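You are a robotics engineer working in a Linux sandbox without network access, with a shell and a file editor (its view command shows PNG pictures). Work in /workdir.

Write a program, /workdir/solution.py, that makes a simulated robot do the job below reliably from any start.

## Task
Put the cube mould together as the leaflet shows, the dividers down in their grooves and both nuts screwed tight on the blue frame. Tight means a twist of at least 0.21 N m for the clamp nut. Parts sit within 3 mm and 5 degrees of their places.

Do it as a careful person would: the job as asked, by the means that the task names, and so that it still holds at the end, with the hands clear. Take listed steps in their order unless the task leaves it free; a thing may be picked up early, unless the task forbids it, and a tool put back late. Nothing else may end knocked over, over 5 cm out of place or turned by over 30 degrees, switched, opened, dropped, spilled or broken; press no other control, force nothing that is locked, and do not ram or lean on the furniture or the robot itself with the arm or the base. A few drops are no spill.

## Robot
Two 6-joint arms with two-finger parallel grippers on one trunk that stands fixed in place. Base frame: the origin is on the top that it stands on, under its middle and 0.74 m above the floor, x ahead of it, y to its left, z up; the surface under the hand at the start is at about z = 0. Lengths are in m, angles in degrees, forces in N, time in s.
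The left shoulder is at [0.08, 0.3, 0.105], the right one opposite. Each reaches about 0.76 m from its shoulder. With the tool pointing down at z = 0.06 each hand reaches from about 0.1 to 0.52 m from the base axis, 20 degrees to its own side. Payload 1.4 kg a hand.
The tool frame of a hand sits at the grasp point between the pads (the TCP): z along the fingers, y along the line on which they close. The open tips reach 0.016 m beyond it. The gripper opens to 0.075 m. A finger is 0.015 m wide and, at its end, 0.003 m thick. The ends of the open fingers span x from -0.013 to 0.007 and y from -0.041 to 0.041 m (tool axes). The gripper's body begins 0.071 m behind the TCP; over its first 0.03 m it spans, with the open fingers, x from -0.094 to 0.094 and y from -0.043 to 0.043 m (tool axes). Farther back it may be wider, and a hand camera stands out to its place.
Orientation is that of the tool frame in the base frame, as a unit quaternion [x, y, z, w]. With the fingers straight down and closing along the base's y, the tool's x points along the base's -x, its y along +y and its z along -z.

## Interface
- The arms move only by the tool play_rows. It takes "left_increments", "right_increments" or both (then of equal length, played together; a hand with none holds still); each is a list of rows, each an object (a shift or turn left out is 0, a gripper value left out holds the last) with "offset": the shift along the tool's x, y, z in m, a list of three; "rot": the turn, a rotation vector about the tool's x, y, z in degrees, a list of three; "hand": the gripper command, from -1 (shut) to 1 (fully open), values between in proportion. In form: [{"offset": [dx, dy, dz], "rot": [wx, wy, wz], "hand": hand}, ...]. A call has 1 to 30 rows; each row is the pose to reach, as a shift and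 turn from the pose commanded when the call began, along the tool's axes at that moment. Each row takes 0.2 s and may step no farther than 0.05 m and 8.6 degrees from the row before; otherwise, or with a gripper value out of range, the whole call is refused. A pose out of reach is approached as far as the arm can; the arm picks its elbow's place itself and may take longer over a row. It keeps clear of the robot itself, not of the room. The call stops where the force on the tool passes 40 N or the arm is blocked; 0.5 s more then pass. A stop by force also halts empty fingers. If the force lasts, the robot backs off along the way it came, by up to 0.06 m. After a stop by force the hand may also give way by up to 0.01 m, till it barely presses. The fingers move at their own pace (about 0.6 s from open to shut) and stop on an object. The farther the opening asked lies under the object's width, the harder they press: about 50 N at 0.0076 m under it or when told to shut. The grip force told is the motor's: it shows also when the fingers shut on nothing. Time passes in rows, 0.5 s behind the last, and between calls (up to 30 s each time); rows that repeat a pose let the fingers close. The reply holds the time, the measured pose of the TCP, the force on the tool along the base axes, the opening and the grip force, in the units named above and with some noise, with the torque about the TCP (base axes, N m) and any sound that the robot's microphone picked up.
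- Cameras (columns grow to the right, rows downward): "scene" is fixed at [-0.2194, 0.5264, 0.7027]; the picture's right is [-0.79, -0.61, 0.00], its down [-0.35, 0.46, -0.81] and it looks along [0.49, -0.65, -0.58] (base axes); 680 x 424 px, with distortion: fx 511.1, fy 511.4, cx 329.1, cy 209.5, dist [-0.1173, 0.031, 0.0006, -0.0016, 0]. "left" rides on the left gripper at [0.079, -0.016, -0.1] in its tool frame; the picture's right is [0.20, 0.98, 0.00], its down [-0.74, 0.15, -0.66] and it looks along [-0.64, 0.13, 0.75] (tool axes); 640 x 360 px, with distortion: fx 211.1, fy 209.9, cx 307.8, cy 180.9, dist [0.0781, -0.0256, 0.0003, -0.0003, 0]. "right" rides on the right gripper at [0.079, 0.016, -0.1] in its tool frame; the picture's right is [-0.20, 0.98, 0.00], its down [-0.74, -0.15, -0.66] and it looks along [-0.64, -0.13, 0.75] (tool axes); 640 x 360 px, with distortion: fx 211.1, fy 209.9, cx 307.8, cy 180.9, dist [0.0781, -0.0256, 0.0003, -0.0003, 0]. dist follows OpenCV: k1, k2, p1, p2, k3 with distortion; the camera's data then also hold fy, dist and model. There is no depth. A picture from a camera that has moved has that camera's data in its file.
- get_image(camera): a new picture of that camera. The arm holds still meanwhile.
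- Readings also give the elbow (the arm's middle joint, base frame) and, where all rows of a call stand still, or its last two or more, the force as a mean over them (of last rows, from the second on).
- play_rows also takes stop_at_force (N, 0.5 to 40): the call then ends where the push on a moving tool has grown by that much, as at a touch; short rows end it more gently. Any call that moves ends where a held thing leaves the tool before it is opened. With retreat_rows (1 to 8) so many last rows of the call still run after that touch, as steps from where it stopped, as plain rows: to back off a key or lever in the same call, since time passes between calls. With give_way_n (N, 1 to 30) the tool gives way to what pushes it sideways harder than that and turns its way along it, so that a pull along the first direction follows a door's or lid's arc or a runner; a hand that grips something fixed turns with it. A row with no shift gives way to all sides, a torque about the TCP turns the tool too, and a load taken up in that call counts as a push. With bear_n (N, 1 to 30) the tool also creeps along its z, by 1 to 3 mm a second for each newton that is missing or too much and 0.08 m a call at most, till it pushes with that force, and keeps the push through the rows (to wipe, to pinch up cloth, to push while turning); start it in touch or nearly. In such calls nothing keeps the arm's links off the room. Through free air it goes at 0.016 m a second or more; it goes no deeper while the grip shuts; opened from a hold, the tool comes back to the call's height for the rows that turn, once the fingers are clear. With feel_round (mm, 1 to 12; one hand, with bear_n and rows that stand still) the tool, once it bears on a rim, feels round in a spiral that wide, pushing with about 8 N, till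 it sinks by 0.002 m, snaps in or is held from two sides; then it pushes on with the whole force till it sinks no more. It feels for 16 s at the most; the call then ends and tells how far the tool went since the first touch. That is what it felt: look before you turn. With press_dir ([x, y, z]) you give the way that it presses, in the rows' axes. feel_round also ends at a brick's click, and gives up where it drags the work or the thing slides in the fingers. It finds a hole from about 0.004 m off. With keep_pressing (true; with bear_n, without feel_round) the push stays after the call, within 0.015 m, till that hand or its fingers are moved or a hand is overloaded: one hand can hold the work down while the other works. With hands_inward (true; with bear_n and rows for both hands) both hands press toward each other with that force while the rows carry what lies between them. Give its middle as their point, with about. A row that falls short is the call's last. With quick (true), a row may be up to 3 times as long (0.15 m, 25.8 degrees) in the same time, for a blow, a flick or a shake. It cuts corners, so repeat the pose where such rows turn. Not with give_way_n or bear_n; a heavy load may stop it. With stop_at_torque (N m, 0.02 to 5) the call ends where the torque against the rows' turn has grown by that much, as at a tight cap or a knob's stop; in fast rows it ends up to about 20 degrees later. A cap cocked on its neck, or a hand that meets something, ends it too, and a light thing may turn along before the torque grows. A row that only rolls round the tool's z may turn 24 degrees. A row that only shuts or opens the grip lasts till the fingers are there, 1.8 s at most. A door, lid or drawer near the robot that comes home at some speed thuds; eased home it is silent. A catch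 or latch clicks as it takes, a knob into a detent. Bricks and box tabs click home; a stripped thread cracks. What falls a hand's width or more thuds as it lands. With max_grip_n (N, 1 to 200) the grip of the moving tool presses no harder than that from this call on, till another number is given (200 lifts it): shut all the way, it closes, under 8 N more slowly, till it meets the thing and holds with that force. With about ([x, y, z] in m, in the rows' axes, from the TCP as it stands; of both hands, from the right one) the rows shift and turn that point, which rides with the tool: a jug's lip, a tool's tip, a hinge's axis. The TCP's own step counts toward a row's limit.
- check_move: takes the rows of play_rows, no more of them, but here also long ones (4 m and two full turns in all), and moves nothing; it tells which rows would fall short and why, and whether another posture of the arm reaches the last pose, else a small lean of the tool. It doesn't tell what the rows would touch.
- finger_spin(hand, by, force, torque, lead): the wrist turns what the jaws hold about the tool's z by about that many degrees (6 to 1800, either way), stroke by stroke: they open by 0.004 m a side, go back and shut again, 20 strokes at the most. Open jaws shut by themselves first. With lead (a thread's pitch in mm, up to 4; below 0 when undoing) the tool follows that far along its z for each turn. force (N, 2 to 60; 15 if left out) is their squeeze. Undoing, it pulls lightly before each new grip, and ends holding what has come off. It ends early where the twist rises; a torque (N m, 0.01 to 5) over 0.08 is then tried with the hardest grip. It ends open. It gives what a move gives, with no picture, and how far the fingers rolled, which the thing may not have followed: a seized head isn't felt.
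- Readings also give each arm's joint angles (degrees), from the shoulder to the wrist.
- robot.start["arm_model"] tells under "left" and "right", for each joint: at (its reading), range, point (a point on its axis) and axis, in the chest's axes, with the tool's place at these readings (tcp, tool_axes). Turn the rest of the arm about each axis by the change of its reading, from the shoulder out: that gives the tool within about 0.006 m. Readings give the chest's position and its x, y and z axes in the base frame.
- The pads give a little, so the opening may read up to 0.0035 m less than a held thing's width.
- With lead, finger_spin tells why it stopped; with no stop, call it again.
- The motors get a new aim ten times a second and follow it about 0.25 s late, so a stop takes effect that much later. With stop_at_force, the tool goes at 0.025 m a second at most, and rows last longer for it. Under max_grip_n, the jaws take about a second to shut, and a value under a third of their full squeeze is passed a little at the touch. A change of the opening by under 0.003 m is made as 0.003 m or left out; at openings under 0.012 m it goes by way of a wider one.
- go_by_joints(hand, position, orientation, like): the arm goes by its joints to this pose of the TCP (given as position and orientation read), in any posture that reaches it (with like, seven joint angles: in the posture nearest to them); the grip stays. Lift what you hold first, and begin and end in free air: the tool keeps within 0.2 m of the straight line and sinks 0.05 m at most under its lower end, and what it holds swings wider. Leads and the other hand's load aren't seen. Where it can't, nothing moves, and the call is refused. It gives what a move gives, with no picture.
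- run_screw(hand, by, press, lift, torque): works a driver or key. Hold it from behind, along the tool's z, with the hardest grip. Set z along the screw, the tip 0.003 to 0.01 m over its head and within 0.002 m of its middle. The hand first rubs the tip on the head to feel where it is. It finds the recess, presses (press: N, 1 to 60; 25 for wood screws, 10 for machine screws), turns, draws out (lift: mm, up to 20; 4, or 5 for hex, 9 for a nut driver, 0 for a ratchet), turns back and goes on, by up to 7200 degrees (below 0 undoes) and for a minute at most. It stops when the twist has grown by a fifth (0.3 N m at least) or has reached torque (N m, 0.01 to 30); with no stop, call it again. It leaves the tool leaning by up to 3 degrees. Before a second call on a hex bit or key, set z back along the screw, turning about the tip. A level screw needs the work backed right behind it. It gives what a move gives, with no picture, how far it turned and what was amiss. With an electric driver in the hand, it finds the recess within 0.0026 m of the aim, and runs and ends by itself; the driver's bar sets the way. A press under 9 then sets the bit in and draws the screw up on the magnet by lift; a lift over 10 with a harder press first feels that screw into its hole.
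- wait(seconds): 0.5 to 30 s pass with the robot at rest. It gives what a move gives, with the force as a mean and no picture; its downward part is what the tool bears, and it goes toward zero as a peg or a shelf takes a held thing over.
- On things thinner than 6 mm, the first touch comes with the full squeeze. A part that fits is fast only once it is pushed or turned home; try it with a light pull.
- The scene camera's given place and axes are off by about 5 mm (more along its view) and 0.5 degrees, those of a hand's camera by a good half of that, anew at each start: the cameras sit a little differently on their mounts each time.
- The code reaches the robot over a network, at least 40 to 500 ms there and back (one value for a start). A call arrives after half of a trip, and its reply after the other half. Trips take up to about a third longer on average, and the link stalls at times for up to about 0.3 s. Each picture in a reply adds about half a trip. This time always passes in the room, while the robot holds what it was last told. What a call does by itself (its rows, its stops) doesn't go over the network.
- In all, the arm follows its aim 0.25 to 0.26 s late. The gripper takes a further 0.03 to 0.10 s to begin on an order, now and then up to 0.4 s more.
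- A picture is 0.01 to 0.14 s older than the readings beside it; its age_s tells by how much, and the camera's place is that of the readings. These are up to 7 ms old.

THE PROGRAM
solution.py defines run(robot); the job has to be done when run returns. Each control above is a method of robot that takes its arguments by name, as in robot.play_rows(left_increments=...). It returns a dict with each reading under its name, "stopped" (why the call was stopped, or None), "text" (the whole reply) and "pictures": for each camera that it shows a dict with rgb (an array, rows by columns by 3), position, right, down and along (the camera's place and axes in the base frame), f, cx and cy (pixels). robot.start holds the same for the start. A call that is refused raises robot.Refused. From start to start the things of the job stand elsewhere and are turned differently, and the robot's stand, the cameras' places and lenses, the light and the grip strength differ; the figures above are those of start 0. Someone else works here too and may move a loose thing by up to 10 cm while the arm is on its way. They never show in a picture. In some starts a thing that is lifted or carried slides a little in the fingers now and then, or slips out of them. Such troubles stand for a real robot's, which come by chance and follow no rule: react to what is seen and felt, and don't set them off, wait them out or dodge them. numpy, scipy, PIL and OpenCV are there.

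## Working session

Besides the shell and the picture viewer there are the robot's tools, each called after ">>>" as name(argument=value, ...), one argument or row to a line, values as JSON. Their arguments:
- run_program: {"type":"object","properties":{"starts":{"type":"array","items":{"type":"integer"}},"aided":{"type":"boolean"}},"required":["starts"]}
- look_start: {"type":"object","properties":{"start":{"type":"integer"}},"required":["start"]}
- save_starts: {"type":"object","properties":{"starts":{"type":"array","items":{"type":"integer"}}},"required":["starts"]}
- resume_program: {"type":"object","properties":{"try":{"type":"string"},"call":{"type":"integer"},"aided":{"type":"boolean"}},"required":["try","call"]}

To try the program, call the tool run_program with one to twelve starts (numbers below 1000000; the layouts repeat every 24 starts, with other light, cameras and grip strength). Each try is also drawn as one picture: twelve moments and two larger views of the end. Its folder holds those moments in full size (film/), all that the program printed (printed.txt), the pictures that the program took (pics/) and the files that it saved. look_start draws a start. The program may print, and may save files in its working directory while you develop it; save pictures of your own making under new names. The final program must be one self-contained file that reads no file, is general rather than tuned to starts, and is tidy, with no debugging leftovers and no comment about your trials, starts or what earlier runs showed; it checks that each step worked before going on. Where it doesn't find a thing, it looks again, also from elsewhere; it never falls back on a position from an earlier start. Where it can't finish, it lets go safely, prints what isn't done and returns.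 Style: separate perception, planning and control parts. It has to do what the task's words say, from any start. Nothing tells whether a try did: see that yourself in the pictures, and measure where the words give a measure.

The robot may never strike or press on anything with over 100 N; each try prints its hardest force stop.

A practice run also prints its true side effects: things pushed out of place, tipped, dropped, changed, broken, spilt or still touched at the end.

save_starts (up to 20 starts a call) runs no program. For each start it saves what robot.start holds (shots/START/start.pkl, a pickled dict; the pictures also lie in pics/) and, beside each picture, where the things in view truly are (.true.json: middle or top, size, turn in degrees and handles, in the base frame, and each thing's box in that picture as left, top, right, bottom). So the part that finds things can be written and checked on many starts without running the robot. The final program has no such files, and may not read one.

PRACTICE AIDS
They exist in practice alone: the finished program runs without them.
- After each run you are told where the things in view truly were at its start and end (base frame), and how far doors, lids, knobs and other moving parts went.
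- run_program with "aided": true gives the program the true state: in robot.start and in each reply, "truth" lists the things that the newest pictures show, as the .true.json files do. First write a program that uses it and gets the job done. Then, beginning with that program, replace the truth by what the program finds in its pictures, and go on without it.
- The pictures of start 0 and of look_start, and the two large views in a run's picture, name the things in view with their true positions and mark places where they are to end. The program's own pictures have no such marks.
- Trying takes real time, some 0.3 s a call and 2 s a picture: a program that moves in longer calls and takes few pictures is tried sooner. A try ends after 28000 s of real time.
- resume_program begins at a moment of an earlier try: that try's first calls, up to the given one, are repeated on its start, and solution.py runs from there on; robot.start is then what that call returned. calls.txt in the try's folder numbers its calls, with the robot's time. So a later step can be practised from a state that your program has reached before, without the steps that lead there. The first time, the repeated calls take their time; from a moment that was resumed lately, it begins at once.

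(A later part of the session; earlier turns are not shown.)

>>> run_program(
  starts=[228,229,230,231,232,233,234,235,236,237,238,239],
)

```text
start 228: the program ran to its end; ended at 1397 s after 684 calls; force stops 0; side effects: none; picture: runs/042_start228/film.png
truly, at the start (base frame, m): mould base middle [0.292, -0.292, 0.047], turned 145.0 degrees; grooved wall middle [0.437, 0.154, 0.025], turned 25.0 degrees; grooved wall middle [0.127, -0.005, 0.025], turned -90.0 degrees; mould divider middle [0.193, -0.473, 0.035], turned -80.0 degrees; mould divider middle [0.201, -0.516, 0.035], turned -80.0 degrees; mould divider middle [0.208, -0.559, 0.035], turned -80.0 degrees; mould divider middle [0.216, -0.603, 0.035], turned -80.0 degrees; filling frame middle [0.348, -0.646, 0.006], turned -104.0 degrees; clamp nut middle [0.335, -0.069, 0.008], turned -19.0 degrees; clamp nut middle [0.101, -0.174, 0.008], turned 20.0 degrees; leaflet middle [0.598, -0.192, 0.133], turned -93.0 degrees; divider holder middle [0.205, -0.538, 0.011], turned -80.0 degrees
truly, at the end (base frame, m): mould base middle [0.292, -0.292, 0.047], turned 145.0 degrees; grooved wall middle [0.311, -0.265, 0.037], turned -35.0 degrees; grooved wall middle [0.273, -0.319, 0.037], turned 145.0 degrees; mould divider middle [0.36, -0.341, 0.037], turned -35.0 degrees; mould divider middle [0.315, -0.309, 0.037], turned -36.0 degrees; filling frame middle [0.292, -0.292, 0.068], turned -35.0 degrees; clamp nut middle [0.194, -0.223, 0.082], turned -41.0 degrees; clamp nut middle [0.39, -0.362, 0.082], turned 29.0 degrees; divider holder middle [0.205, -0.537, 0.011], turned -80.0 degrees
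The mould is assembled.

start 229: the program ran to its end; ended at 1287 s after 502 calls; force stops 0; side effects: none; picture: runs/042_start229/film.png
truly, at the start (base frame, m): mould base middle [0.336, -0.172, 0.047], turned -49.0 degrees; grooved wall middle [0.173, 0.064, 0.025], turned 144.0 degrees; grooved wall middle [0.182, -0.181, 0.025], turned 141.0 degrees; mould divider middle [0.397, -0.432, 0.035], turned -51.0 degrees; mould divider middle [0.425, -0.466, 0.035], turned -51.0 degrees; mould divider middle [0.452, -0.501, 0.035], turned -51.0 degrees; mould divider middle [0.48, -0.535, 0.035], turned -51.0 degrees; filling frame middle [0.642, -0.377, 0.006], turned 14.0 degrees; clamp nut middle [0.388, -0.037, 0.008], turned -75.0 degrees; clamp nut middle [0.517, -0.172, 0.008], turned -2.0 degrees; leaflet middle [0.533, 0.038, 0.133], turned -45.0 degrees; divider holder middle [0.438, -0.483, 0.011], turned -51.0 degrees
truly, at the end (base frame, m): mould base middle [0.336, -0.172, 0.047], turned -49.0 degrees; grooved wall middle [0.361, -0.151, 0.037], turned -49.0 degrees; grooved wall middle [0.311, -0.194, 0.037], turned 131.0 degrees; mould divider middle [0.281, -0.109, 0.037], turned -49.0 degrees; mould divider middle [0.391, -0.236, 0.037], turned -49.0 degrees; mould divider middle [0.317, -0.151, 0.037], turned -49.0 degrees; mould divider middle [0.354, -0.194, 0.037], turned -49.0 degrees; filling frame middle [0.541, -0.223, 0.041], turned 31.0 degrees; clamp nut middle [0.388, -0.037, 0.008], turned -75.0 degrees; clamp nut middle [0.517, -0.172, 0.008], turned -2.0 degrees; divider holder middle [0.438, -0.483, 0.011], turned -51.0 degrees
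Trouble: the wall is not where it was
Trouble: the frame is not where it was
Trouble: the right arm was stopped: stopped in row 12 (right hand): the held thing left the tool; the commanded pose is now the measured one
Trouble: no way was found to bring a frame to its place
Trouble: no way was found to bring a frame to its place
Trouble: no way was found to bring a frame to its place
Trouble: no way was found to bring a frame to its place
Trouble: no way was found to bring a frame to its place
Trouble: no way was found to bring a frame to its place
Trouble: no way was found to bring a frame to its place
Trouble: no way was found to bring a frame to its place
Trouble: no way was found to bring a frame to its place
Trouble: no way was found to bring a frame to its place
Trouble: no way was found to bring a frame to its place
Trouble: no way was found to bring a frame to its place
Trouble: no way was found to bring a frame to its place
Trouble: no way was found to bring a frame to its place
Trouble: no way was found to bring a frame to its place
Trouble: no way was found to bring a frame to its place
Trouble: no way was found to bring a frame to its place
Trouble: no way was found to bring a frame to its place
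Giving up: no way was found to bring a frame to its place
Not done: a frame is not in its place; a nut is not in its place; a nut is not in its place

start 230: the program ran to its end; ended at 1274 s after 593 calls; force stops 0; side effects: none; picture: runs/042_start230/film.png
truly, at the start (base frame, m): mould base middle [0.339, -0.03, 0.047], turned -90.0 degrees; grooved wall middle [0.423, 0.313, 0.025], turned -127.0 degrees; grooved wall middle [0.138, -0.036, 0.025], turned 88.0 degrees; mould divider middle [0.241, -0.238, 0.035], turned -87.0 degrees; mould divider middle [0.244, -0.282, 0.035], turned -87.0 degrees; mould divider middle [0.246, -0.326, 0.035], turned -87.0 degrees; mould divider middle [0.248, -0.37, 0.035], turned -87.0 degrees; filling frame middle [0.498, -0.428, 0.006], turned -31.0 degrees; clamp nut middle [0.326, 0.176, 0.008], turned 15.0 degrees; clamp nut middle [0.377, -0.229, 0.008], turned 151.0 degrees; divider holder middle [0.245, -0.304, 0.011], turned -87.0 degrees; leaflet middle [0.588, -0.057, 0.133], turned -90.0 degrees
truly, at the end (base frame, m): mould base middle [0.339, -0.029, 0.047], turned -90.0 degrees; grooved wall middle [0.306, -0.029, 0.037], turned 90.0 degrees; grooved wall middle [0.372, -0.03, 0.037], turned -90.0 degrees; mould divider middle [0.34, -0.002, 0.037], turned -91.0 degrees; mould divider middle [0.339, -0.058, 0.037], turned -91.0 degrees; mould divider middle [0.339, -0.113, 0.037], turned -91.0 degrees; mould divider middle [0.34, 0.055, 0.037], turned -91.0 degrees; filling frame middle [0.34, -0.03, 0.068], turned 90.0 degrees; clamp nut middle [0.34, 0.091, 0.082], turned -175.0 degrees; clamp nut middle [0.339, -0.149, 0.082], turned 41.0 degrees; divider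 holder middle [0.245, -0.304, 0.011], turned -87.0 degrees
The mould is assembled.

start 231: the program ran to its end; ended at 1617 s after 646 calls; force stops 0; side effects: none; picture: runs/042_start231/film.png
truly, at the start (base frame, m): mould base middle [0.348, -0.046, 0.047], turned 71.0 degrees; grooved wall middle [0.378, 0.343, 0.025], turned -173.0 degrees; grooved wall middle [0.05, 0.098, 0.025], turned -172.0 degrees; mould divider middle [0.246, -0.265, 0.035], turned -89.0 degrees; mould divider middle [0.247, -0.309, 0.035], turned -89.0 degrees; mould divider middle [0.248, -0.353, 0.035], turned -89.0 degrees; mould divider middle [0.249, -0.397, 0.035], turned -89.0 degrees; filling frame middle [0.386, -0.367, 0.006], turned 93.0 degrees; clamp nut middle [0.462, 0.202, 0.008], turned 171.0 degrees; clamp nut middle [0.192, -0.173, 0.008], turned -149.0 degrees; divider holder middle [0.247, -0.331, 0.011], turned -89.0 degrees; leaflet middle [0.592, -0.046, 0.133], turned -90.0 degrees
truly, at the end (base frame, m): mould base middle [0.348, -0.046, 0.047], turned 71.0 degrees; grooved wall middle [0.317, -0.035, 0.037], turned 71.0 degrees; grooved wall middle [0.38, -0.057, 0.037], turned -109.0 degrees; mould divider middle [0.339, -0.072, 0.037], turned -109.0 degrees; mould divider middle [0.377, 0.033, 0.037], turned 72.0 degrees; mould divider middle [0.321, -0.126, 0.037], turned -109.0 degrees; mould divider middle [0.358, -0.019, 0.037], turned -109.0 degrees; filling frame middle [0.348, -0.046, 0.068], turned -109.0 degrees; clamp nut middle [0.388, 0.067, 0.082], turned -72.0 degrees; clamp nut middle [0.309, -0.159, 0.082], turned 169.0 degrees; divider holder middle [0.247, -0.331, 0.011], turned -89.0 degrees
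Trouble: the nut is not where it was
The mould is assembled.

start 232: the program ran to its end; ended at 1731 s after 730 calls; force stops 0; side effects: none; picture: runs/042_start232/film.png
truly, at the start (base frame, m): mould base middle [0.29, -0.07, 0.047], turned 81.0 degrees; grooved wall middle [0.132, -0.029, 0.025], turned 119.0 degrees; grooved wall middle [0.218, 0.337, 0.025], turned 121.0 degrees; mould divider middle [0.319, -0.297, 0.035], turned -119.0 degrees; mould divider middle [0.297, -0.336, 0.035], turned -119.0 degrees; mould divider middle [0.276, -0.374, 0.035], turned -119.0 degrees; mould divider middle [0.254, -0.413, 0.035], turned -119.0 degrees; filling frame middle [0.441, -0.281, 0.006], turned -87.0 degrees; clamp nut middle [0.371, 0.185, 0.008], turned -24.0 degrees; divider holder middle [0.286, -0.355, 0.011], turned -119.0 degrees; leaflet middle [0.604, -0.05, 0.133], turned -90.0 degrees
truly, at the end (base frame, m): mould base middle [0.291, -0.067, 0.047], turned 80.0 degrees; grooved wall middle [0.258, -0.061, 0.037], turned 80.0 degrees; grooved wall middle [0.323, -0.073, 0.037], turned -100.0 degrees; mould divider middle [0.305, 0.016, 0.037], turned 80.0 degrees; mould divider middle [0.295, -0.039, 0.037], turned -100.0 degrees; mould divider middle [0.286, -0.094, 0.037], turned -100.0 degrees; mould divider middle [0.276, -0.149, 0.037], turned -100.0 degrees; filling frame middle [0.291, -0.066, 0.068], turned 80.0 degrees; clamp nut middle [0.311, 0.052, 0.082], turned 138.0 degrees; clamp nut middle [0.27, -0.185, 0.082], turned -151.0 degrees; divider holder middle [0.286, -0.356, 0.011], turned -119.0 degrees
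Trouble: the right arm was stopped: stopped in row 6 (right hand): the held thing left the tool; the commanded pose is now the measured one
Trouble: the holder is not where it was
Trouble: the right arm was stopped: stopped in row 4 (right hand): the held thing left the tool; the commanded pose is now the measured one
The mould is assembled.

start 233: the program ran to its end; ended at 1435 s after 611 calls; force stops 0; side effects: none; picture: runs/042_start233/film.png
truly, at the start (base frame, m): mould base middle [0.241, -0.12, 0.047], turned 161.0 degrees; grooved wall middle [0.388, 0.213, 0.025], turned 70.0 degrees; grooved wall middle [0.215, 0.289, 0.025], turned 103.0 degrees; mould divider middle [0.237, -0.269, 0.035], turned -99.0 degrees; mould divider middle [0.23, -0.313, 0.035], turned -99.0 degrees; mould divider middle [0.223, -0.356, 0.035], turned -99.0 degrees; mould divider middle [0.216, -0.4, 0.035], turned -99.0 degrees; filling frame middle [0.461, -0.39, 0.006], turned 174.0 degrees; clamp nut middle [0.353, 0.047, 0.008], turned -42.0 degrees; clamp nut middle [0.23, 0.074, 0.008], turned 164.0 degrees; divider holder middle [0.226, -0.335, 0.011], turned -99.0 degrees; leaflet middle [0.557, -0.074, 0.133], turned -91.0 degrees
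truly, at the end (base frame, m): mould base middle [0.241, -0.12, 0.047], turned 161.0 degrees; grooved wall middle [0.252, -0.088, 0.037], turned -19.0 degrees; grooved wall middle [0.231, -0.151, 0.037], turned 161.0 degrees; mould divider middle [0.268, -0.129, 0.037], turned -19.0 degrees; mould divider middle [0.215, -0.111, 0.037], turned -19.0 degrees; mould divider middle [0.321, -0.147, 0.037], turned -19.0 degrees; filling frame middle [0.241, -0.119, 0.068], turned 161.0 degrees; clamp nut middle [0.128, -0.081, 0.082], turned 71.0 degrees; clamp nut middle [0.355, -0.159, 0.082], turned 109.0 degrees; divider holder middle [0.226, -0.335, 0.011], turned -99.0 degrees
Trouble: the nut is not where it was
The mould is assembled.

start 234: the program ran to its end; ended at 1383 s after 582 calls; force stops 0; side effects: none; picture: runs/042_start234/film.png
truly, at the start (base frame, m): mould base middle [0.28, -0.089, 0.047], turned -105.0 degrees; grooved wall middle [0.147, 0.126, 0.025], turned -172.0 degrees; grooved wall middle [0.455, 0.188, 0.025], turned -2.0 degrees; mould divider middle [0.194, -0.363, 0.035], turned -107.0 degrees; mould divider middle [0.181, -0.405, 0.035], turned -107.0 degrees; mould divider middle [0.169, -0.447, 0.035], turned -107.0 degrees; mould divider middle [0.156, -0.49, 0.035], turned -107.0 degrees; filling frame middle [0.404, -0.47, 0.006], turned -21.0 degrees; clamp nut middle [0.408, -0.228, 0.008], turned 21.0 degrees; clamp nut middle [0.415, 0.108, 0.008], turned 127.0 degrees; divider holder middle [0.175, -0.426, 0.011], turned -107.0 degrees
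truly, at the end (base frame, m): mould base middle [0.28, -0.089, 0.047], turned -105.0 degrees; grooved wall middle [0.248, -0.08, 0.037], turned 75.0 degrees; grooved wall middle [0.312, -0.098, 0.037], turned -105.0 degrees; mould divider middle [0.302, -0.008, 0.037], turned 74.0 degrees; mould divider middle [0.288, -0.062, 0.037], turned 75.0 degrees; mould divider middle [0.257, -0.17, 0.037], turned -106.0 degrees; mould divider middle [0.272, -0.116, 0.037], turned -106.0 degrees; filling frame middle [0.28, -0.089, 0.068], turned 75.0 degrees; clamp nut middle [0.248, -0.205, 0.082], turned -3.0 degrees; clamp nut middle [0.312, 0.027, 0.082], turned -143.0 degrees; divider holder middle [0.175, -0.426, 0.011], turned -107.0 degrees
The mould is assembled.

start 235: the program ran to its end; ended at 1394 s after 674 calls; force stops 0; side effects: none; picture: runs/042_start235/film.png
truly, at the start (base frame, m): mould base middle [0.281, -0.268, 0.047], turned -160.0 degrees; grooved wall middle [0.383, 0.139, 0.025], turned -98.0 degrees; grooved wall middle [0.189, 0.023, 0.025], turned -97.0 degrees; mould divider middle [0.231, -0.449, 0.035], turned -117.0 degrees; mould divider middle [0.211, -0.488, 0.035], turned -117.0 degrees; mould divider middle [0.19, -0.527, 0.035], turned -117.0 degrees; mould divider middle [0.17, -0.566, 0.035], turned -117.0 degrees; filling frame middle [0.394, -0.562, 0.006], turned -109.0 degrees; clamp nut middle [0.351, -0.056, 0.008], turned -129.0 degrees; clamp nut middle [0.467, -0.294, 0.008], turned -154.0 degrees; divider holder middle [0.201, -0.508, 0.011], turned -117.0 degrees
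truly, at the end (base frame, m): mould base middle [0.281, -0.268, 0.047], turned -160.0 degrees; grooved wall middle [0.27, -0.237, 0.037], turned 20.0 degrees; grooved wall middle [0.292, -0.299, 0.037], turned -160.0 degrees; mould divider middle [0.36, -0.24, 0.037], turned -160.0 degrees; mould divider middle [0.202, -0.295, 0.037], turned -161.0 degrees; mould divider middle [0.255, -0.277, 0.037], turned -161.0 degrees; mould divider middle [0.308, -0.259, 0.037], turned -161.0 degrees; filling frame middle [0.281, -0.268, 0.068], turned 19.0 degrees; clamp nut middle [0.394, -0.228, 0.082], turned 92.0 degrees; clamp nut middle [0.168, -0.309, 0.082], turned 34.0 degrees; divider holder middle [0.201, -0.508, 0.011], turned -117.0 degrees
The mould is assembled.

start 236: the program ran to its end; ended at 1358 s after 588 calls; force stops 0; side effects: none; picture: runs/042_start236/film.png
truly, at the start (base frame, m): mould base middle [0.183, -0.035, 0.047], turned -90.0 degrees; grooved wall middle [0.38, 0.22, 0.025], turned -84.0 degrees; grooved wall middle [0.23, 0.23, 0.025], turned 18.0 degrees; mould divider middle [0.242, -0.25, 0.035], turned -96.0 degrees; mould divider middle [0.237, -0.293, 0.035], turned -96.0 degrees; mould divider middle [0.233, -0.337, 0.035], turned -96.0 degrees; mould divider middle [0.228, -0.381, 0.035], turned -96.0 degrees; filling frame middle [0.354, -0.223, 0.006], turned -87.0 degrees; clamp nut middle [0.339, 0.038, 0.008], turned 18.0 degrees; clamp nut middle [0.465, 0.318, 0.008], turned -126.0 degrees; divider holder middle [0.235, -0.315, 0.011], turned -96.0 degrees; leaflet middle [0.548, 0.016, 0.133], turned -92.0 degrees
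truly, at the end (base frame, m): mould base middle [0.183, -0.035, 0.047], turned -90.0 degrees; grooved wall middle [0.15, -0.035, 0.037], turned 90.0 degrees; grooved wall middle [0.216, -0.035, 0.037], turned -90.0 degrees; mould divider middle [0.184, -0.006, 0.037], turned 90.0 degrees; mould divider middle [0.184, 0.049, 0.037], turned 89.0 degrees; mould divider middle [0.183, -0.063, 0.037], turned -91.0 degrees; filling frame middle [0.184, -0.035, 0.068], turned 90.0 degrees; clamp nut middle [0.184, -0.155, 0.082], turned -13.0 degrees; clamp nut middle [0.183, 0.085, 0.082], turned 117.0 degrees; divider holder middle [0.235, -0.315, 0.011], turned -96.0 degrees
The mould is assembled.

start 237: the program ran to its end; ended at 1558 s after 674 calls; force stops 0; side effects: none; picture: runs/042_start237/film.png
truly, at the start (base frame, m): mould base middle [0.288, -0.202, 0.047], turned -10.0 degrees; grooved wall middle [0.27, 0.242, 0.025], turned 80.0 degrees; grooved wall middle [0.117, 0.008, 0.025], turned -105.0 degrees; mould divider middle [0.235, -0.35, 0.035], turned -85.0 degrees; mould divider middle [0.238, -0.393, 0.035], turned -85.0 degrees; mould divider middle [0.242, -0.437, 0.035], turned -85.0 degrees; mould divider middle [0.245, -0.481, 0.035], turned -85.0 degrees; filling frame middle [0.447, -0.478, 0.006], turned 177.0 degrees; clamp nut middle [0.13, 0.238, 0.008], turned -20.0 degrees; clamp nut middle [0.4, 0.241, 0.008], turned 22.0 degrees; divider holder middle [0.24, -0.415, 0.011], turned -85.0 degrees
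truly, at the end (base frame, m): mould base middle [0.288, -0.202, 0.047], turned -10.0 degrees; grooved wall middle [0.294, -0.17, 0.037], turned -10.0 degrees; grooved wall middle [0.282, -0.235, 0.037], turned 170.0 degrees; mould divider middle [0.316, -0.207, 0.037], turned -10.0 degrees; mould divider middle [0.261, -0.197, 0.037], turned -10.0 degrees; mould divider middle [0.371, -0.217, 0.037], turned -10.0 degrees; filling frame middle [0.288, -0.202, 0.068], turned 170.0 degrees; clamp nut middle [0.406, -0.224, 0.082], turned -129.0 degrees; clamp nut middle [0.17, -0.181, 0.082], turned -119.0 degrees; divider holder middle [0.24, -0.415, 0.011], turned -86.0 degrees
The mould is assembled.

start 238: the program ran to its end; ended at 1321 s after 564 calls; force stops 0; side effects: none; picture: runs/042_start238/film.png
truly, at the start (base frame, m): mould base middle [0.383, -0.26, 0.047], turned 91.0 degrees; grooved wall middle [0.355, 0.107, 0.025], turned 103.0 degrees; grooved wall middle [0.119, 0.084, 0.025], turned 78.0 degrees; mould divider middle [0.229, -0.388, 0.035], turned -92.0 degrees; mould divider middle [0.228, -0.432, 0.035], turned -92.0 degrees; mould divider middle [0.226, -0.476, 0.035], turned -92.0 degrees; mould divider middle [0.225, -0.52, 0.035], turned -92.0 degrees; filling frame middle [0.533, -0.52, 0.006], turned -157.0 degrees; clamp nut middle [0.274, -0.026, 0.008], turned 74.0 degrees; clamp nut middle [0.172, -0.151, 0.008], turned -121.0 degrees; divider holder middle [0.227, -0.454, 0.011], turned -92.0 degrees; leaflet middle [0.585, -0.107, 0.133], turned -85.0 degrees
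truly, at the end (base frame, m): mould base middle [0.383, -0.26, 0.047], turned 91.0 degrees; grooved wall middle [0.35, -0.26, 0.037], turned 91.0 degrees; grooved wall middle [0.416, -0.259, 0.037], turned -89.0 degrees; mould divider middle [0.385, -0.343, 0.037], turned -89.0 degrees; mould divider middle [0.383, -0.231, 0.037], turned -89.0 degrees; mould divider middle [0.383, -0.287, 0.037], turned -89.0 degrees; filling frame middle [0.382, -0.259, 0.068], turned -89.0 degrees; clamp nut middle [0.385, -0.38, 0.082], turned 124.0 degrees; clamp nut middle [0.38, -0.14, 0.082], turned -39.0 degrees; divider holder middle [0.227, -0.454, 0.011], turned -92.0 degrees
The mould is assembled.

start 239: the program ran to its end; ended at 1296 s after 604 calls; force stops 0; side effects: none; picture: runs/042_start239/film.png
truly, at the start (base frame, m): mould base middle [0.297, -0.093, 0.047], turned -94.0 degrees; grooved wall middle [0.413, 0.283, 0.025], turned -135.0 degrees; grooved wall middle [0.162, -0.097, 0.025], turned 87.0 degrees; mould divider middle [0.2, -0.328, 0.035], turned -67.0 degrees; mould divider middle [0.217, -0.368, 0.035], turned -67.0 degrees; mould divider middle [0.234, -0.409, 0.035], turned -67.0 degrees; mould divider middle [0.252, -0.449, 0.035], turned -67.0 degrees; filling frame middle [0.437, -0.36, 0.006], turned -95.0 degrees; clamp nut middle [0.42, 0.034, 0.008], turned 173.0 degrees; clamp nut middle [0.417, -0.018, 0.008], turned 163.0 degrees; divider holder middle [0.226, -0.388, 0.011], turned -67.0 degrees; leaflet middle [0.606, -0.096, 0.133], turned -90.0 degrees
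truly, at the end (base frame, m): mould base middle [0.297, -0.093, 0.047], turned -94.0 degrees; grooved wall middle [0.33, -0.095, 0.037], turned -94.0 degrees; grooved wall middle [0.264, -0.09, 0.037], turned 86.0 degrees; mould divider middle [0.304, -0.009, 0.037], turned 86.0 degrees; mould divider middle [0.299, -0.065, 0.037], turned -94.0 degrees; mould divider middle [0.29, -0.176, 0.037], turned -94.0 degrees; mould divider middle [0.294, -0.12, 0.037], turned -94.0 degrees; filling frame middle [0.297, -0.093, 0.068], turned -94.0 degrees; clamp nut middle [0.306, 0.027, 0.082], turned -2.0 degrees; clamp nut middle [0.288, -0.212, 0.082], turned -96.0 degrees; divider holder middle [0.226, -0.388, 0.011], turned -67.0 degrees
The mould is assembled.
```

View /workdir/runs/042_start229/film.png

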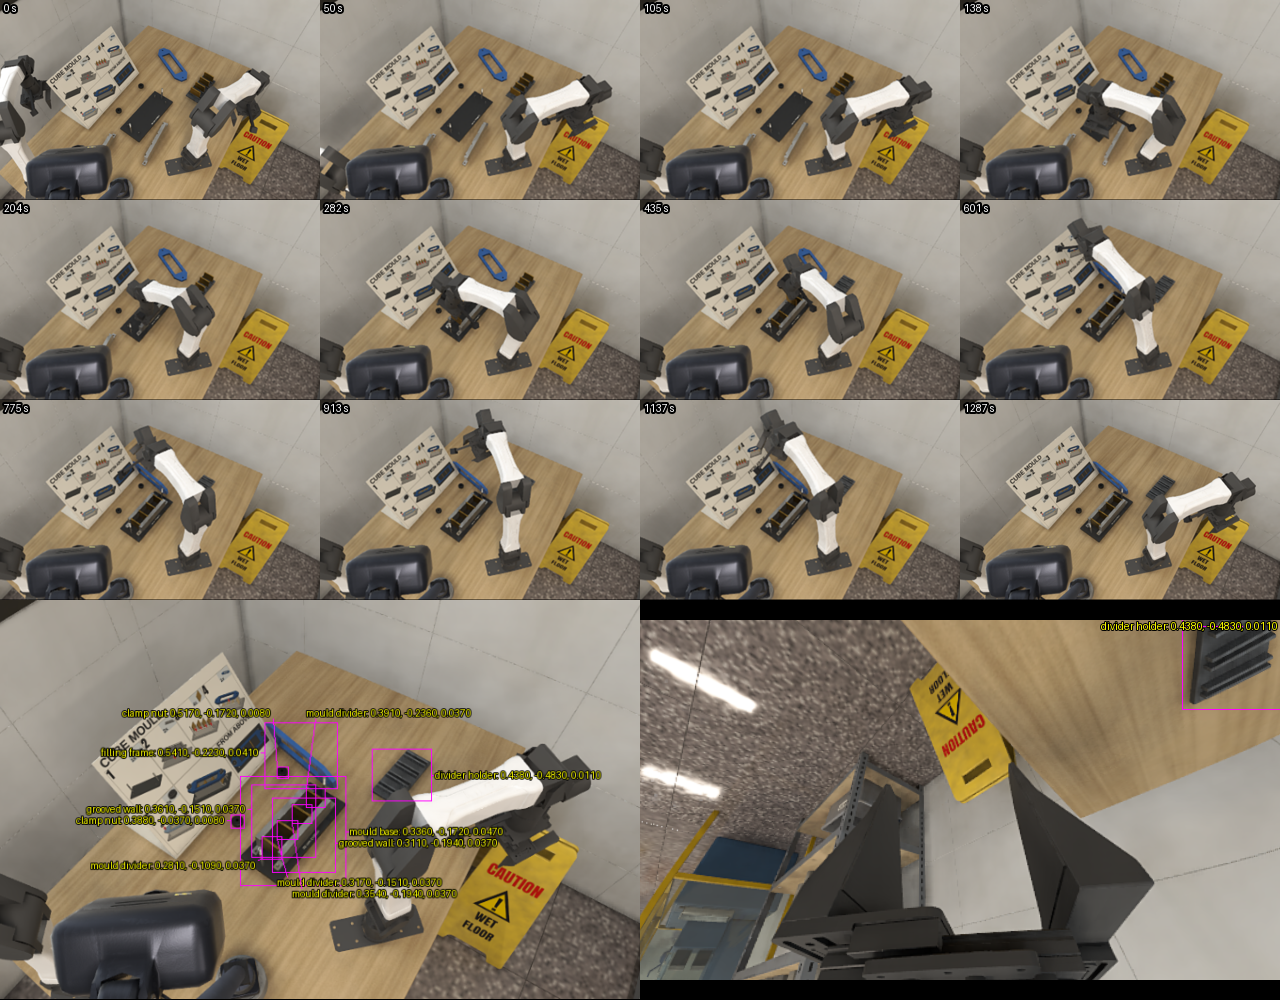

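```bash
cd /workdir; ls runs/042_start229/pics | grep png | sort -n | tr '\n' ' '; sed -n 1,400p src/e_planning.py | sed -n 150,507p
```

```text
000_left.png 000_right.png 000_scene.png 011_scene.png 014_left.png 016_left.png 019_left.png 021_left.png 027_right.png 029_right.png 032_right.png 035_right.png 040_scene.png 042_right.png 045_right.png 047_right.png 050_right.png 055_scene.png 057_right.png 062_scene.png 064_right.png 069_scene.png 071_right.png 074_right.png 079_left.png 086_right.png 096_right.png 099_right.png 103_right.png 107_right.png 114_right.png 117_right.png 121_right.png 133_right.png 137_right.png 140_right.png 148_right.png 150_right.png 161_right.png 163_right.png 166_right.png 175_right.png 185_right.png 187_right.png 197_right.png 199_right.png 204_right.png 212_right.png 223_right.png 225_right.png 237_right.png 239_right.png 251_right.png 261_right.png 263_right.png 275_right.png 278_right.png 284_right.png 295_right.png 297_right.png 303_scene.png 305_right.png 307_right.png 322_right.png 324_right.png 326_right.png 329_right.png 331_right.png 336_right.png 338_right.png 340_right.png 342_right.png 344_right.png 349_right.png 351_right.png 353_right.png 355_right.png 357_right.png 362_right.png 364_right.png 366_right.png 368_right.png 370_right.png 375_right.png 377_right.png 379_right.png 381_right.png 384_right.png 389_right.png 391_right.png 393_right.png 395_right.png 397_right.png 402_right.png 404_right.png 406_right.png 408_right.png 410_right.png 415_right.png 417_right.png 419_right.png 421_right.png 423_right.png 427_right.png 429_right.png 432_right.png 434_right.png 437_right.png 441_right.png 443_right.png 445_right.png 448_right.png 450_right.png 454_right.png 456_right.png 458_right.png 461_right.png 463_right.png 467_right.png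 469_right.png 471_right.png 473_right.png 475_right.png 480_right.png 482_right.png 484_right.png 486_right.png 488_right.png 492_right.png 495_right.png 497_right.png 499_right.png 501_right.png 505_right.png 507_right.png 509_right.png 511_right.png 514_right.png 518_right.png 520_right.png 522_right.png 524_right.png 527_right.png 532_right.png 534_right.png 536_right.png 538_right.png 541_right.png 545_right.png 547_right.png 549_right.png 551_right.png 554_right.png         rotation = turn(Z * swing) @ turn(-Y * lean) @ turn(X * yaw) @ turn(Z * roll) @ DOWN
        sight = mount[:3, :3] @ unit(np.array([random.uniform(-0.5, 0.5), random.uniform(-0.55, -0.3), 1]))
        distance = random.uniform(*distances)
        tool = pose(rotation, middle - rotation @ (mount[:3, 3] + sight * distance))
        joints = world.joints_for(side, tool)
        if joint_room(joints) < LIMIT_ROOM or tool[2, 3] < TIP + world.floor + 0.02:
            continue
        local = apply(inverse(tool), points)
        seen = apply(inverse(mount), local)
        shown = (np.abs(seen[:, :2]) < seen[:, 2:] * (1.3, 0.76)).all(1)
        for solids, frame in blockers:
            shown &= ~solids.hide(apply(inverse(frame), local), apply(inverse(frame), mount[:3, 3]), 3 * MM)
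        steepness = -(rotation @ sight)[2]
        cost = 0.5 * travel_length(world.joints[side], joints) + distance - shown.mean() - 0.8 * steepness
        rated.append((cost, joints))
    space = Space(world, side, world.gaps[side])
    return (joints for _, joints in sorted(rated, key=lambda entry: entry[0]) if space.clearance(joints) >= 0.02)


def nearest_side(position):
    return min(SIDES, key=lambda side: np.linalg.norm(position - FOOT[side]))


# ======================================================================================
# Planning: grasps and transfers
# ======================================================================================

Pinch = collections.namedtuple("Pinch", "width opening release")
PAD_MIDDLE, PAD_END = np.array([-3, 0, 0]) * MM, np.array([0.5, 0, 10]) * MM
LEANS = sorted(range(-54, 55, 6), key=abs)
BOTH_WAYS, SHALLOW = (0, 180), (0.8 * MM, 2.5 * MM)
# The ways in which a thing may lie, as degrees about its x and y.
UPRIGHT, UPSIDE_DOWN, ROLLED, ROLLED_BACK, PITCHED = (0, 0), (180, 0), (90, 0), (-90, 0), (0, 90)


class Grasp:
    """An arm's tool pose in the frame of a thing, with the width gripped and the openings to take and to release."""

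    def __init__(self, side, tool, pinch, cost=0.0):
        self.side, self.tool, self.pinch, self.cost = side, tool, pinch, cost


def tool_at(spot, yaw, lean, lowest=1.5 * MM, held=PAD_MIDDLE):
    """The tool pose that has its held point at a spot, raised so that the fingers stay above the lowest level."""
    rotation = turn(Z * yaw * DEG) @ turn(Y * lean * DEG) @ DOWN
    tool = pose(rotation, spot - rotation @ held)
    return raised(tool, max(0.0, lowest - apply(tool, FINGER.corners)[:, 2].min()))


def grasps_from_above(shape, pinch, spots, yaws, leans, lies=(UPRIGHT,), lowest=(1.5 * MM,), held=PAD_MIDDLE):
    """Grasps of a thing that lies in one of some ways. A spot is x, y, z and a cost, and the cheapest come first."""
    tools = [(inverse(shape.lying(*lie)) @ tool_at(spot, yaw, lean, level, held),
              cost + (lean / 20) ** 2 + (level - lowest[0]) / MM)
             for (*spot, cost), yaw, lean, lie, level in itertools.product(spots, yaws, leans, lies, lowest)]
    return [Grasp(side, tool, pinch, cost) for tool, cost in sorted(tools, key=lambda entry: entry[1]) for side in SIDES
            if shape.solids.clearance(moved_balls(tool, WRIST_BALLS), FAR) > 4 * MM]


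class Handling:
    """How a kind of thing is handled.

    It is the same again after each of the turns. It is mounted with one of the grasps; the rescues are
    for when it has fallen over, and it may be left in one of the halfway lies while it is being set upright.
    """

    def __init__(self, turns, grasps, rescues, halfway=()):
        self.turns, self.grasps, self.rescues, self.halfway = turns, grasps, rescues, halfway
        self.pinch = grasps[0].pinch

    def turns_from_above(self, frame, grasp):
        """The turns of a thing at this pose with which the grasp comes from above."""
        _, closing, pointing = (frame[2, :3] @ np.array(self.turns)[:, :3, :3] @ grasp.tool[:3, :3]).T
        return list(itertools.compress(self.turns, (pointing < -0.45) & (np.abs(closing) < 0.65)))


def wall_handling():
    def spots(height):
        return [(x * MM, 0, height, abs(x) / 10) for x in (0, 15, -15, 30, -30, 55, -55)]
    grasps = functools.partial(grasps_from_above, WALL, yaws=BOTH_WAYS)
    across_width, across_height = Pinch(WALL_WIDTH, 0.042, 0.028), Pinch(WALL_HEIGHT, FULL_GAP, FULL_GAP)
    rescues = grasps(across_height, spots(0.0), leans=(0, 15, -15, 30, -30, 42, -42), lies=[ROLLED, ROLLED_BACK])
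    rescues += grasps(across_width, spots(0.037), leans=(0, 24, -24), lies=[UPSIDE_DOWN])
    return Handling([np.eye(4)], grasps(across_width, spots(0.037), leans=LEANS), rescues)


def divider_handling():
    grasps = functools.partial(grasps_from_above, DIVIDER)
    top_spots = [(0, y * MM, 0.048, abs(y) / 7) for y in (0, 7, -7)]
    flat_spots = [(x * MM, 0, 0, abs(x) / 10) for x in (0, 12, -12)]
    side_spots = [(x * MM, 0, height * MM, 4 + abs(x) / 2) for x in (0, 3, -3, 6, -6) for height in (42, 50)]
    across_thickness = Pinch(DIVIDER_THICK, 0.022, 0.014)
    rescues = grasps(Pinch(DIVIDER_WIDTH, FULL_GAP, 0.07), flat_spots, [0], LEANS, [PITCHED], SHALLOW)
    rescues += grasps(Pinch(WALL_HEIGHT, 0.072, 0.065), [(0, 0, 0, 2)], [90], LEANS[:9], [PITCHED], SHALLOW)
    rescues += grasps(across_thickness, [(0, 0, 0.05, 0)], [90], LEANS, [ROLLED])
    rescues += grasps(Pinch(WALL_HEIGHT, 0.062, 0.06), side_spots, [0], LEANS[:11], [ROLLED], held=PAD_END)
    return Handling(DIVIDER.half_turns(), grasps(across_thickness, top_spots, [90], LEANS[:11]), rescues,
                    [PITCHED, ROLLED])


def frame_handling():
    def rail_grasps(*xs):
        spots = [(x * MM, 0.033, 0, abs(x) / 10) for x in xs]
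        return grasps_from_above(FRAME, Pinch(0.016, 0.04, 0.026), spots, BOTH_WAYS, LEANS[:15])
    return Handling(FRAME.half_turns(), rail_grasps(0), rail_grasps(25, -25, 50, -50))


def nut_handling():
    grasps = functools.partial(grasps_from_above, NUT)
    wide, narrow = Pinch(2 * NUT_RADIUS, 0.052, 0.042), Pinch(2 * NUT_RADIUS, 0.038, 0.038)
    rescues = [grasp for pinch, cost in ((wide, 0), (narrow, 2))
               for height, lie in ((0.011, UPRIGHT), (0.005, UPSIDE_DOWN))
               for grasp in grasps(pinch, [(0, 0, height, cost)], [0], LEANS, [lie], held=PAD_END)]
    rescues += grasps(narrow, [(0.003, 0, NUT_RADIUS, 2)], BOTH_WAYS, LEANS[:5], [PITCHED], held=PAD_END)
    return Handling([flat_pose(0, 0, yaw * DEG) for yaw in range(0, 360, 20)],
                    grasps(wide, [(0, 0, 0.02, 0)], [0], LEANS), rescues, [PITCHED])


HANDLING = {WALL: wall_handling(), DIVIDER: divider_handling(), FRAME: frame_handling(), NUT: nut_handling()}
NUT_PINCH = HANDLING[NUT].pinch
LIFT, SAG, STAND_OFF = 0.042, 0.012, 0.09


def reach_cost(world, side, tools):
    """Grows as these tool poses come near the ends of the arm's reach; infinite beyond."""
    room = np.inf
    for tool in tools:
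        room = min(room, joint_room(world.joints_for(side, tool)))
        if room < 1.5 * DEG:
            return np.inf
    return 2 * max(0.0, 1 - room / (12 * DEG)) ** 3


def crowding_cost(space, tools, leeway=0.0):
    """Grows as the arm comes near other things at these tool poses; infinite where it would touch them."""
    postures = [space.world.joints_for(space.side, tool) for tool in tools]
    least = min(space.clearance(joints, travelling=False) for joints in postures)
    if least < 0.5 * MM - leeway:
        return np.inf
    return 4 * max(0.0, 1 - least / 0.008) ** 3 + 3 * max(0.0, 1 - min(map(space.read_gap, postures)) / 0.035) ** 2


class Station:
    """A pose at which a thing is taken up or else set down, relative to a parent, and the height to come from."""

    def __init__(self, planner, parent, local, rise=LIFT, taking=False):
        self.planner, self.parent, self.local, self.rise, self.taking = planner, parent, local, rise, taking
        self.frame = planner.world.pose(parent) @ local
        self.options, self.rating = functools.cache(self.options), functools.cache(self.rating)

    def tools(self, grasp, variant, heights):
        return [hovering(self.frame @ variant @ grasp.tool, height) for height in heights]

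    def options(self, grasp):
        """The reach costs of a grasp for the thing's equal turns that are in reach, the least first."""
        def cost(variant, heights):
            return reach_cost(self.planner.world, grasp.side, self.tools(grasp, variant, heights))
        costs = [(max(cost(variant, (self.rise, 0)), min(cost(variant, [self.rise + SAG]), 3)), variant)
                 for variant in self.planner.handling.turns_from_above(self.frame, grasp)]
        return sorted((entry for entry in costs if entry[0] < np.inf), key=lambda entry: entry[0])

    def bound(self, grasp):
        return self.options(grasp)[0][0] if self.options(grasp) else np.inf

    def rating(self, grasp):
        """The whole cost of a grasp here, and the turn of the thing that goes with it."""
        best = np.inf, None
        for cost, variant in self.options(grasp):
            if cost < best[0]:
                space = self.planner.space(grasp.side, grasp.pinch.opening if self.taking else grasp.pinch.release)
                leeway = 3 * MM * (self.planner.cornered and self is self.planner.start)
                cost += crowding_cost(space, self.tools(grasp, variant, np.linspace(0, self.rise, 3)), leeway)
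                best = min(best, (cost, variant), key=lambda entry: entry[0])
        return best


class Transfer:
    """One arm's way of taking a thing from a station (None if it is in the hand) to another."""

    def __init__(self, thing, grasp, start, goal):
        self.thing, self.grasp, self.goal = thing, grasp, goal
        start_cost, self.start_turn = start.rating(grasp) if start else (0.0, None)
        goal_cost, self.goal_turn = goal.rating(grasp) if start_cost < np.inf else (np.inf, None)
        self.cost = grasp.cost + start_cost + goal_cost


class Planner:
    """Plans how one thing gets to a goal, directly or by way of a free spot on the table.

    A cornered thing may be taken with any grasp, and the fingers may graze what is next to it.
    """

    def __init__(self, world, thing, cornered=False):
        self.world, self.thing, self.handling, self.cornered = world, thing, HANDLING[thing.shape], cornered
        self.space = functools.cache(lambda side, gap: Space(world, side, gap, [thing]))
        if thing.parent in SIDES:
            self.start, self.grasps = None, [Grasp(thing.parent, inverse(world.local_pose(thing)), thing.pinch)]
        else:
            self.start = Station(self, thing.parent, world.local_pose(thing), taking=True)
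            self.grasps = self.handling.grasps + self.handling.rescues * (thing.fallen or cornered)

    def between(self, grasps, start, goals):
        """The cheapest transfer from the start to one of the goals, or None."""
        best, least = None, np.inf
        for grasp, goal in itertools.product(grasps, goals):
            if grasp.cost < least and grasp.cost + goal.bound(grasp) + (start.bound(grasp) if start else 0) < least:
                transfer = Transfer(self.thing, grasp, start, goal)
                if transfer.cost < least:
                    best, least = transfer, transfer.cost
        return best

    def direct(self, goals):
        return self.between(self.grasps, self.start, goals)

    def usable(self, grasps, stations, lie=None):
        """The first few grasps that can be had at one of the stations, and in a lie on the table if one is given."""
        if lie:
            grasps = (grasp for grasp in grasps if self.handling.turns_from_above(self.thing.shape.lying(*lie), grasp))
        grasps = (grasp for grasp in grasps
                  if any(not station or station.rating(grasp)[0] < np.inf for station in stations))
        return list(itertools.islice(grasps, 120 if self.thing.fallen else 16))

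    def staged(self, goals, most=np.inf, lie=UPRIGHT):
        """The first of two transfers that cost less than the most, or None."""
        grasps = self.usable(self.grasps, [self.start], lie)
        onward = self.usable(self.handling.grasps + self.handling.rescues * any(lie), goals, lie)
        best, found = None, 0
        for frame in self.free_spots(lie) if onward and grasps else []:
            first = self.between(grasps, self.start, [Station(self, None, frame)])
            second = first and self.between(onward, Station(self, None, frame, taking=True), goals)
            if second and first.cost + second.cost < most:
                best, most = first, first.cost + second.cost
            found += bool(second)
            if found >= (8 if self.thing.fallen else 25):
                break
        return best

    def room_for(self, frame):
        """How far the thing at this pose would be from all others, up to FAR."""
        return min(solids.clearance(moved_balls(local @ frame, self.thing.shape.balls), FAR)
                   for solids, local, _ in self.space(SIDES[0], FULL_GAP).obstacles)

    def free_spots(self, lie=UPRIGHT):
        """Some hundred poses on the table with room round them, in a mixed order."""
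        shape, table = self.thing.shape, self.world.table
        spots = np.random.default_rng(0).uniform((0.08, table.low[1], -np.pi), (*table.high[:2], np.pi), (8000, 3))
        frames = (flat_pose(x, y, yaw) @ shape.lying(*lie) for x, y, yaw in spots
                  if min(np.hypot(*((x, y) - FOOT[side][:2])) for side in SIDES) < 0.45)
        frames = (frame for frame in frames if table.depth(balls(apply(frame, shape.solids.corners))) > 0.08)
        return itertools.islice((frame for frame in frames if self.room_for(frame) > 0.022), 400)

    def set_aside(self, lie=UPRIGHT):
```

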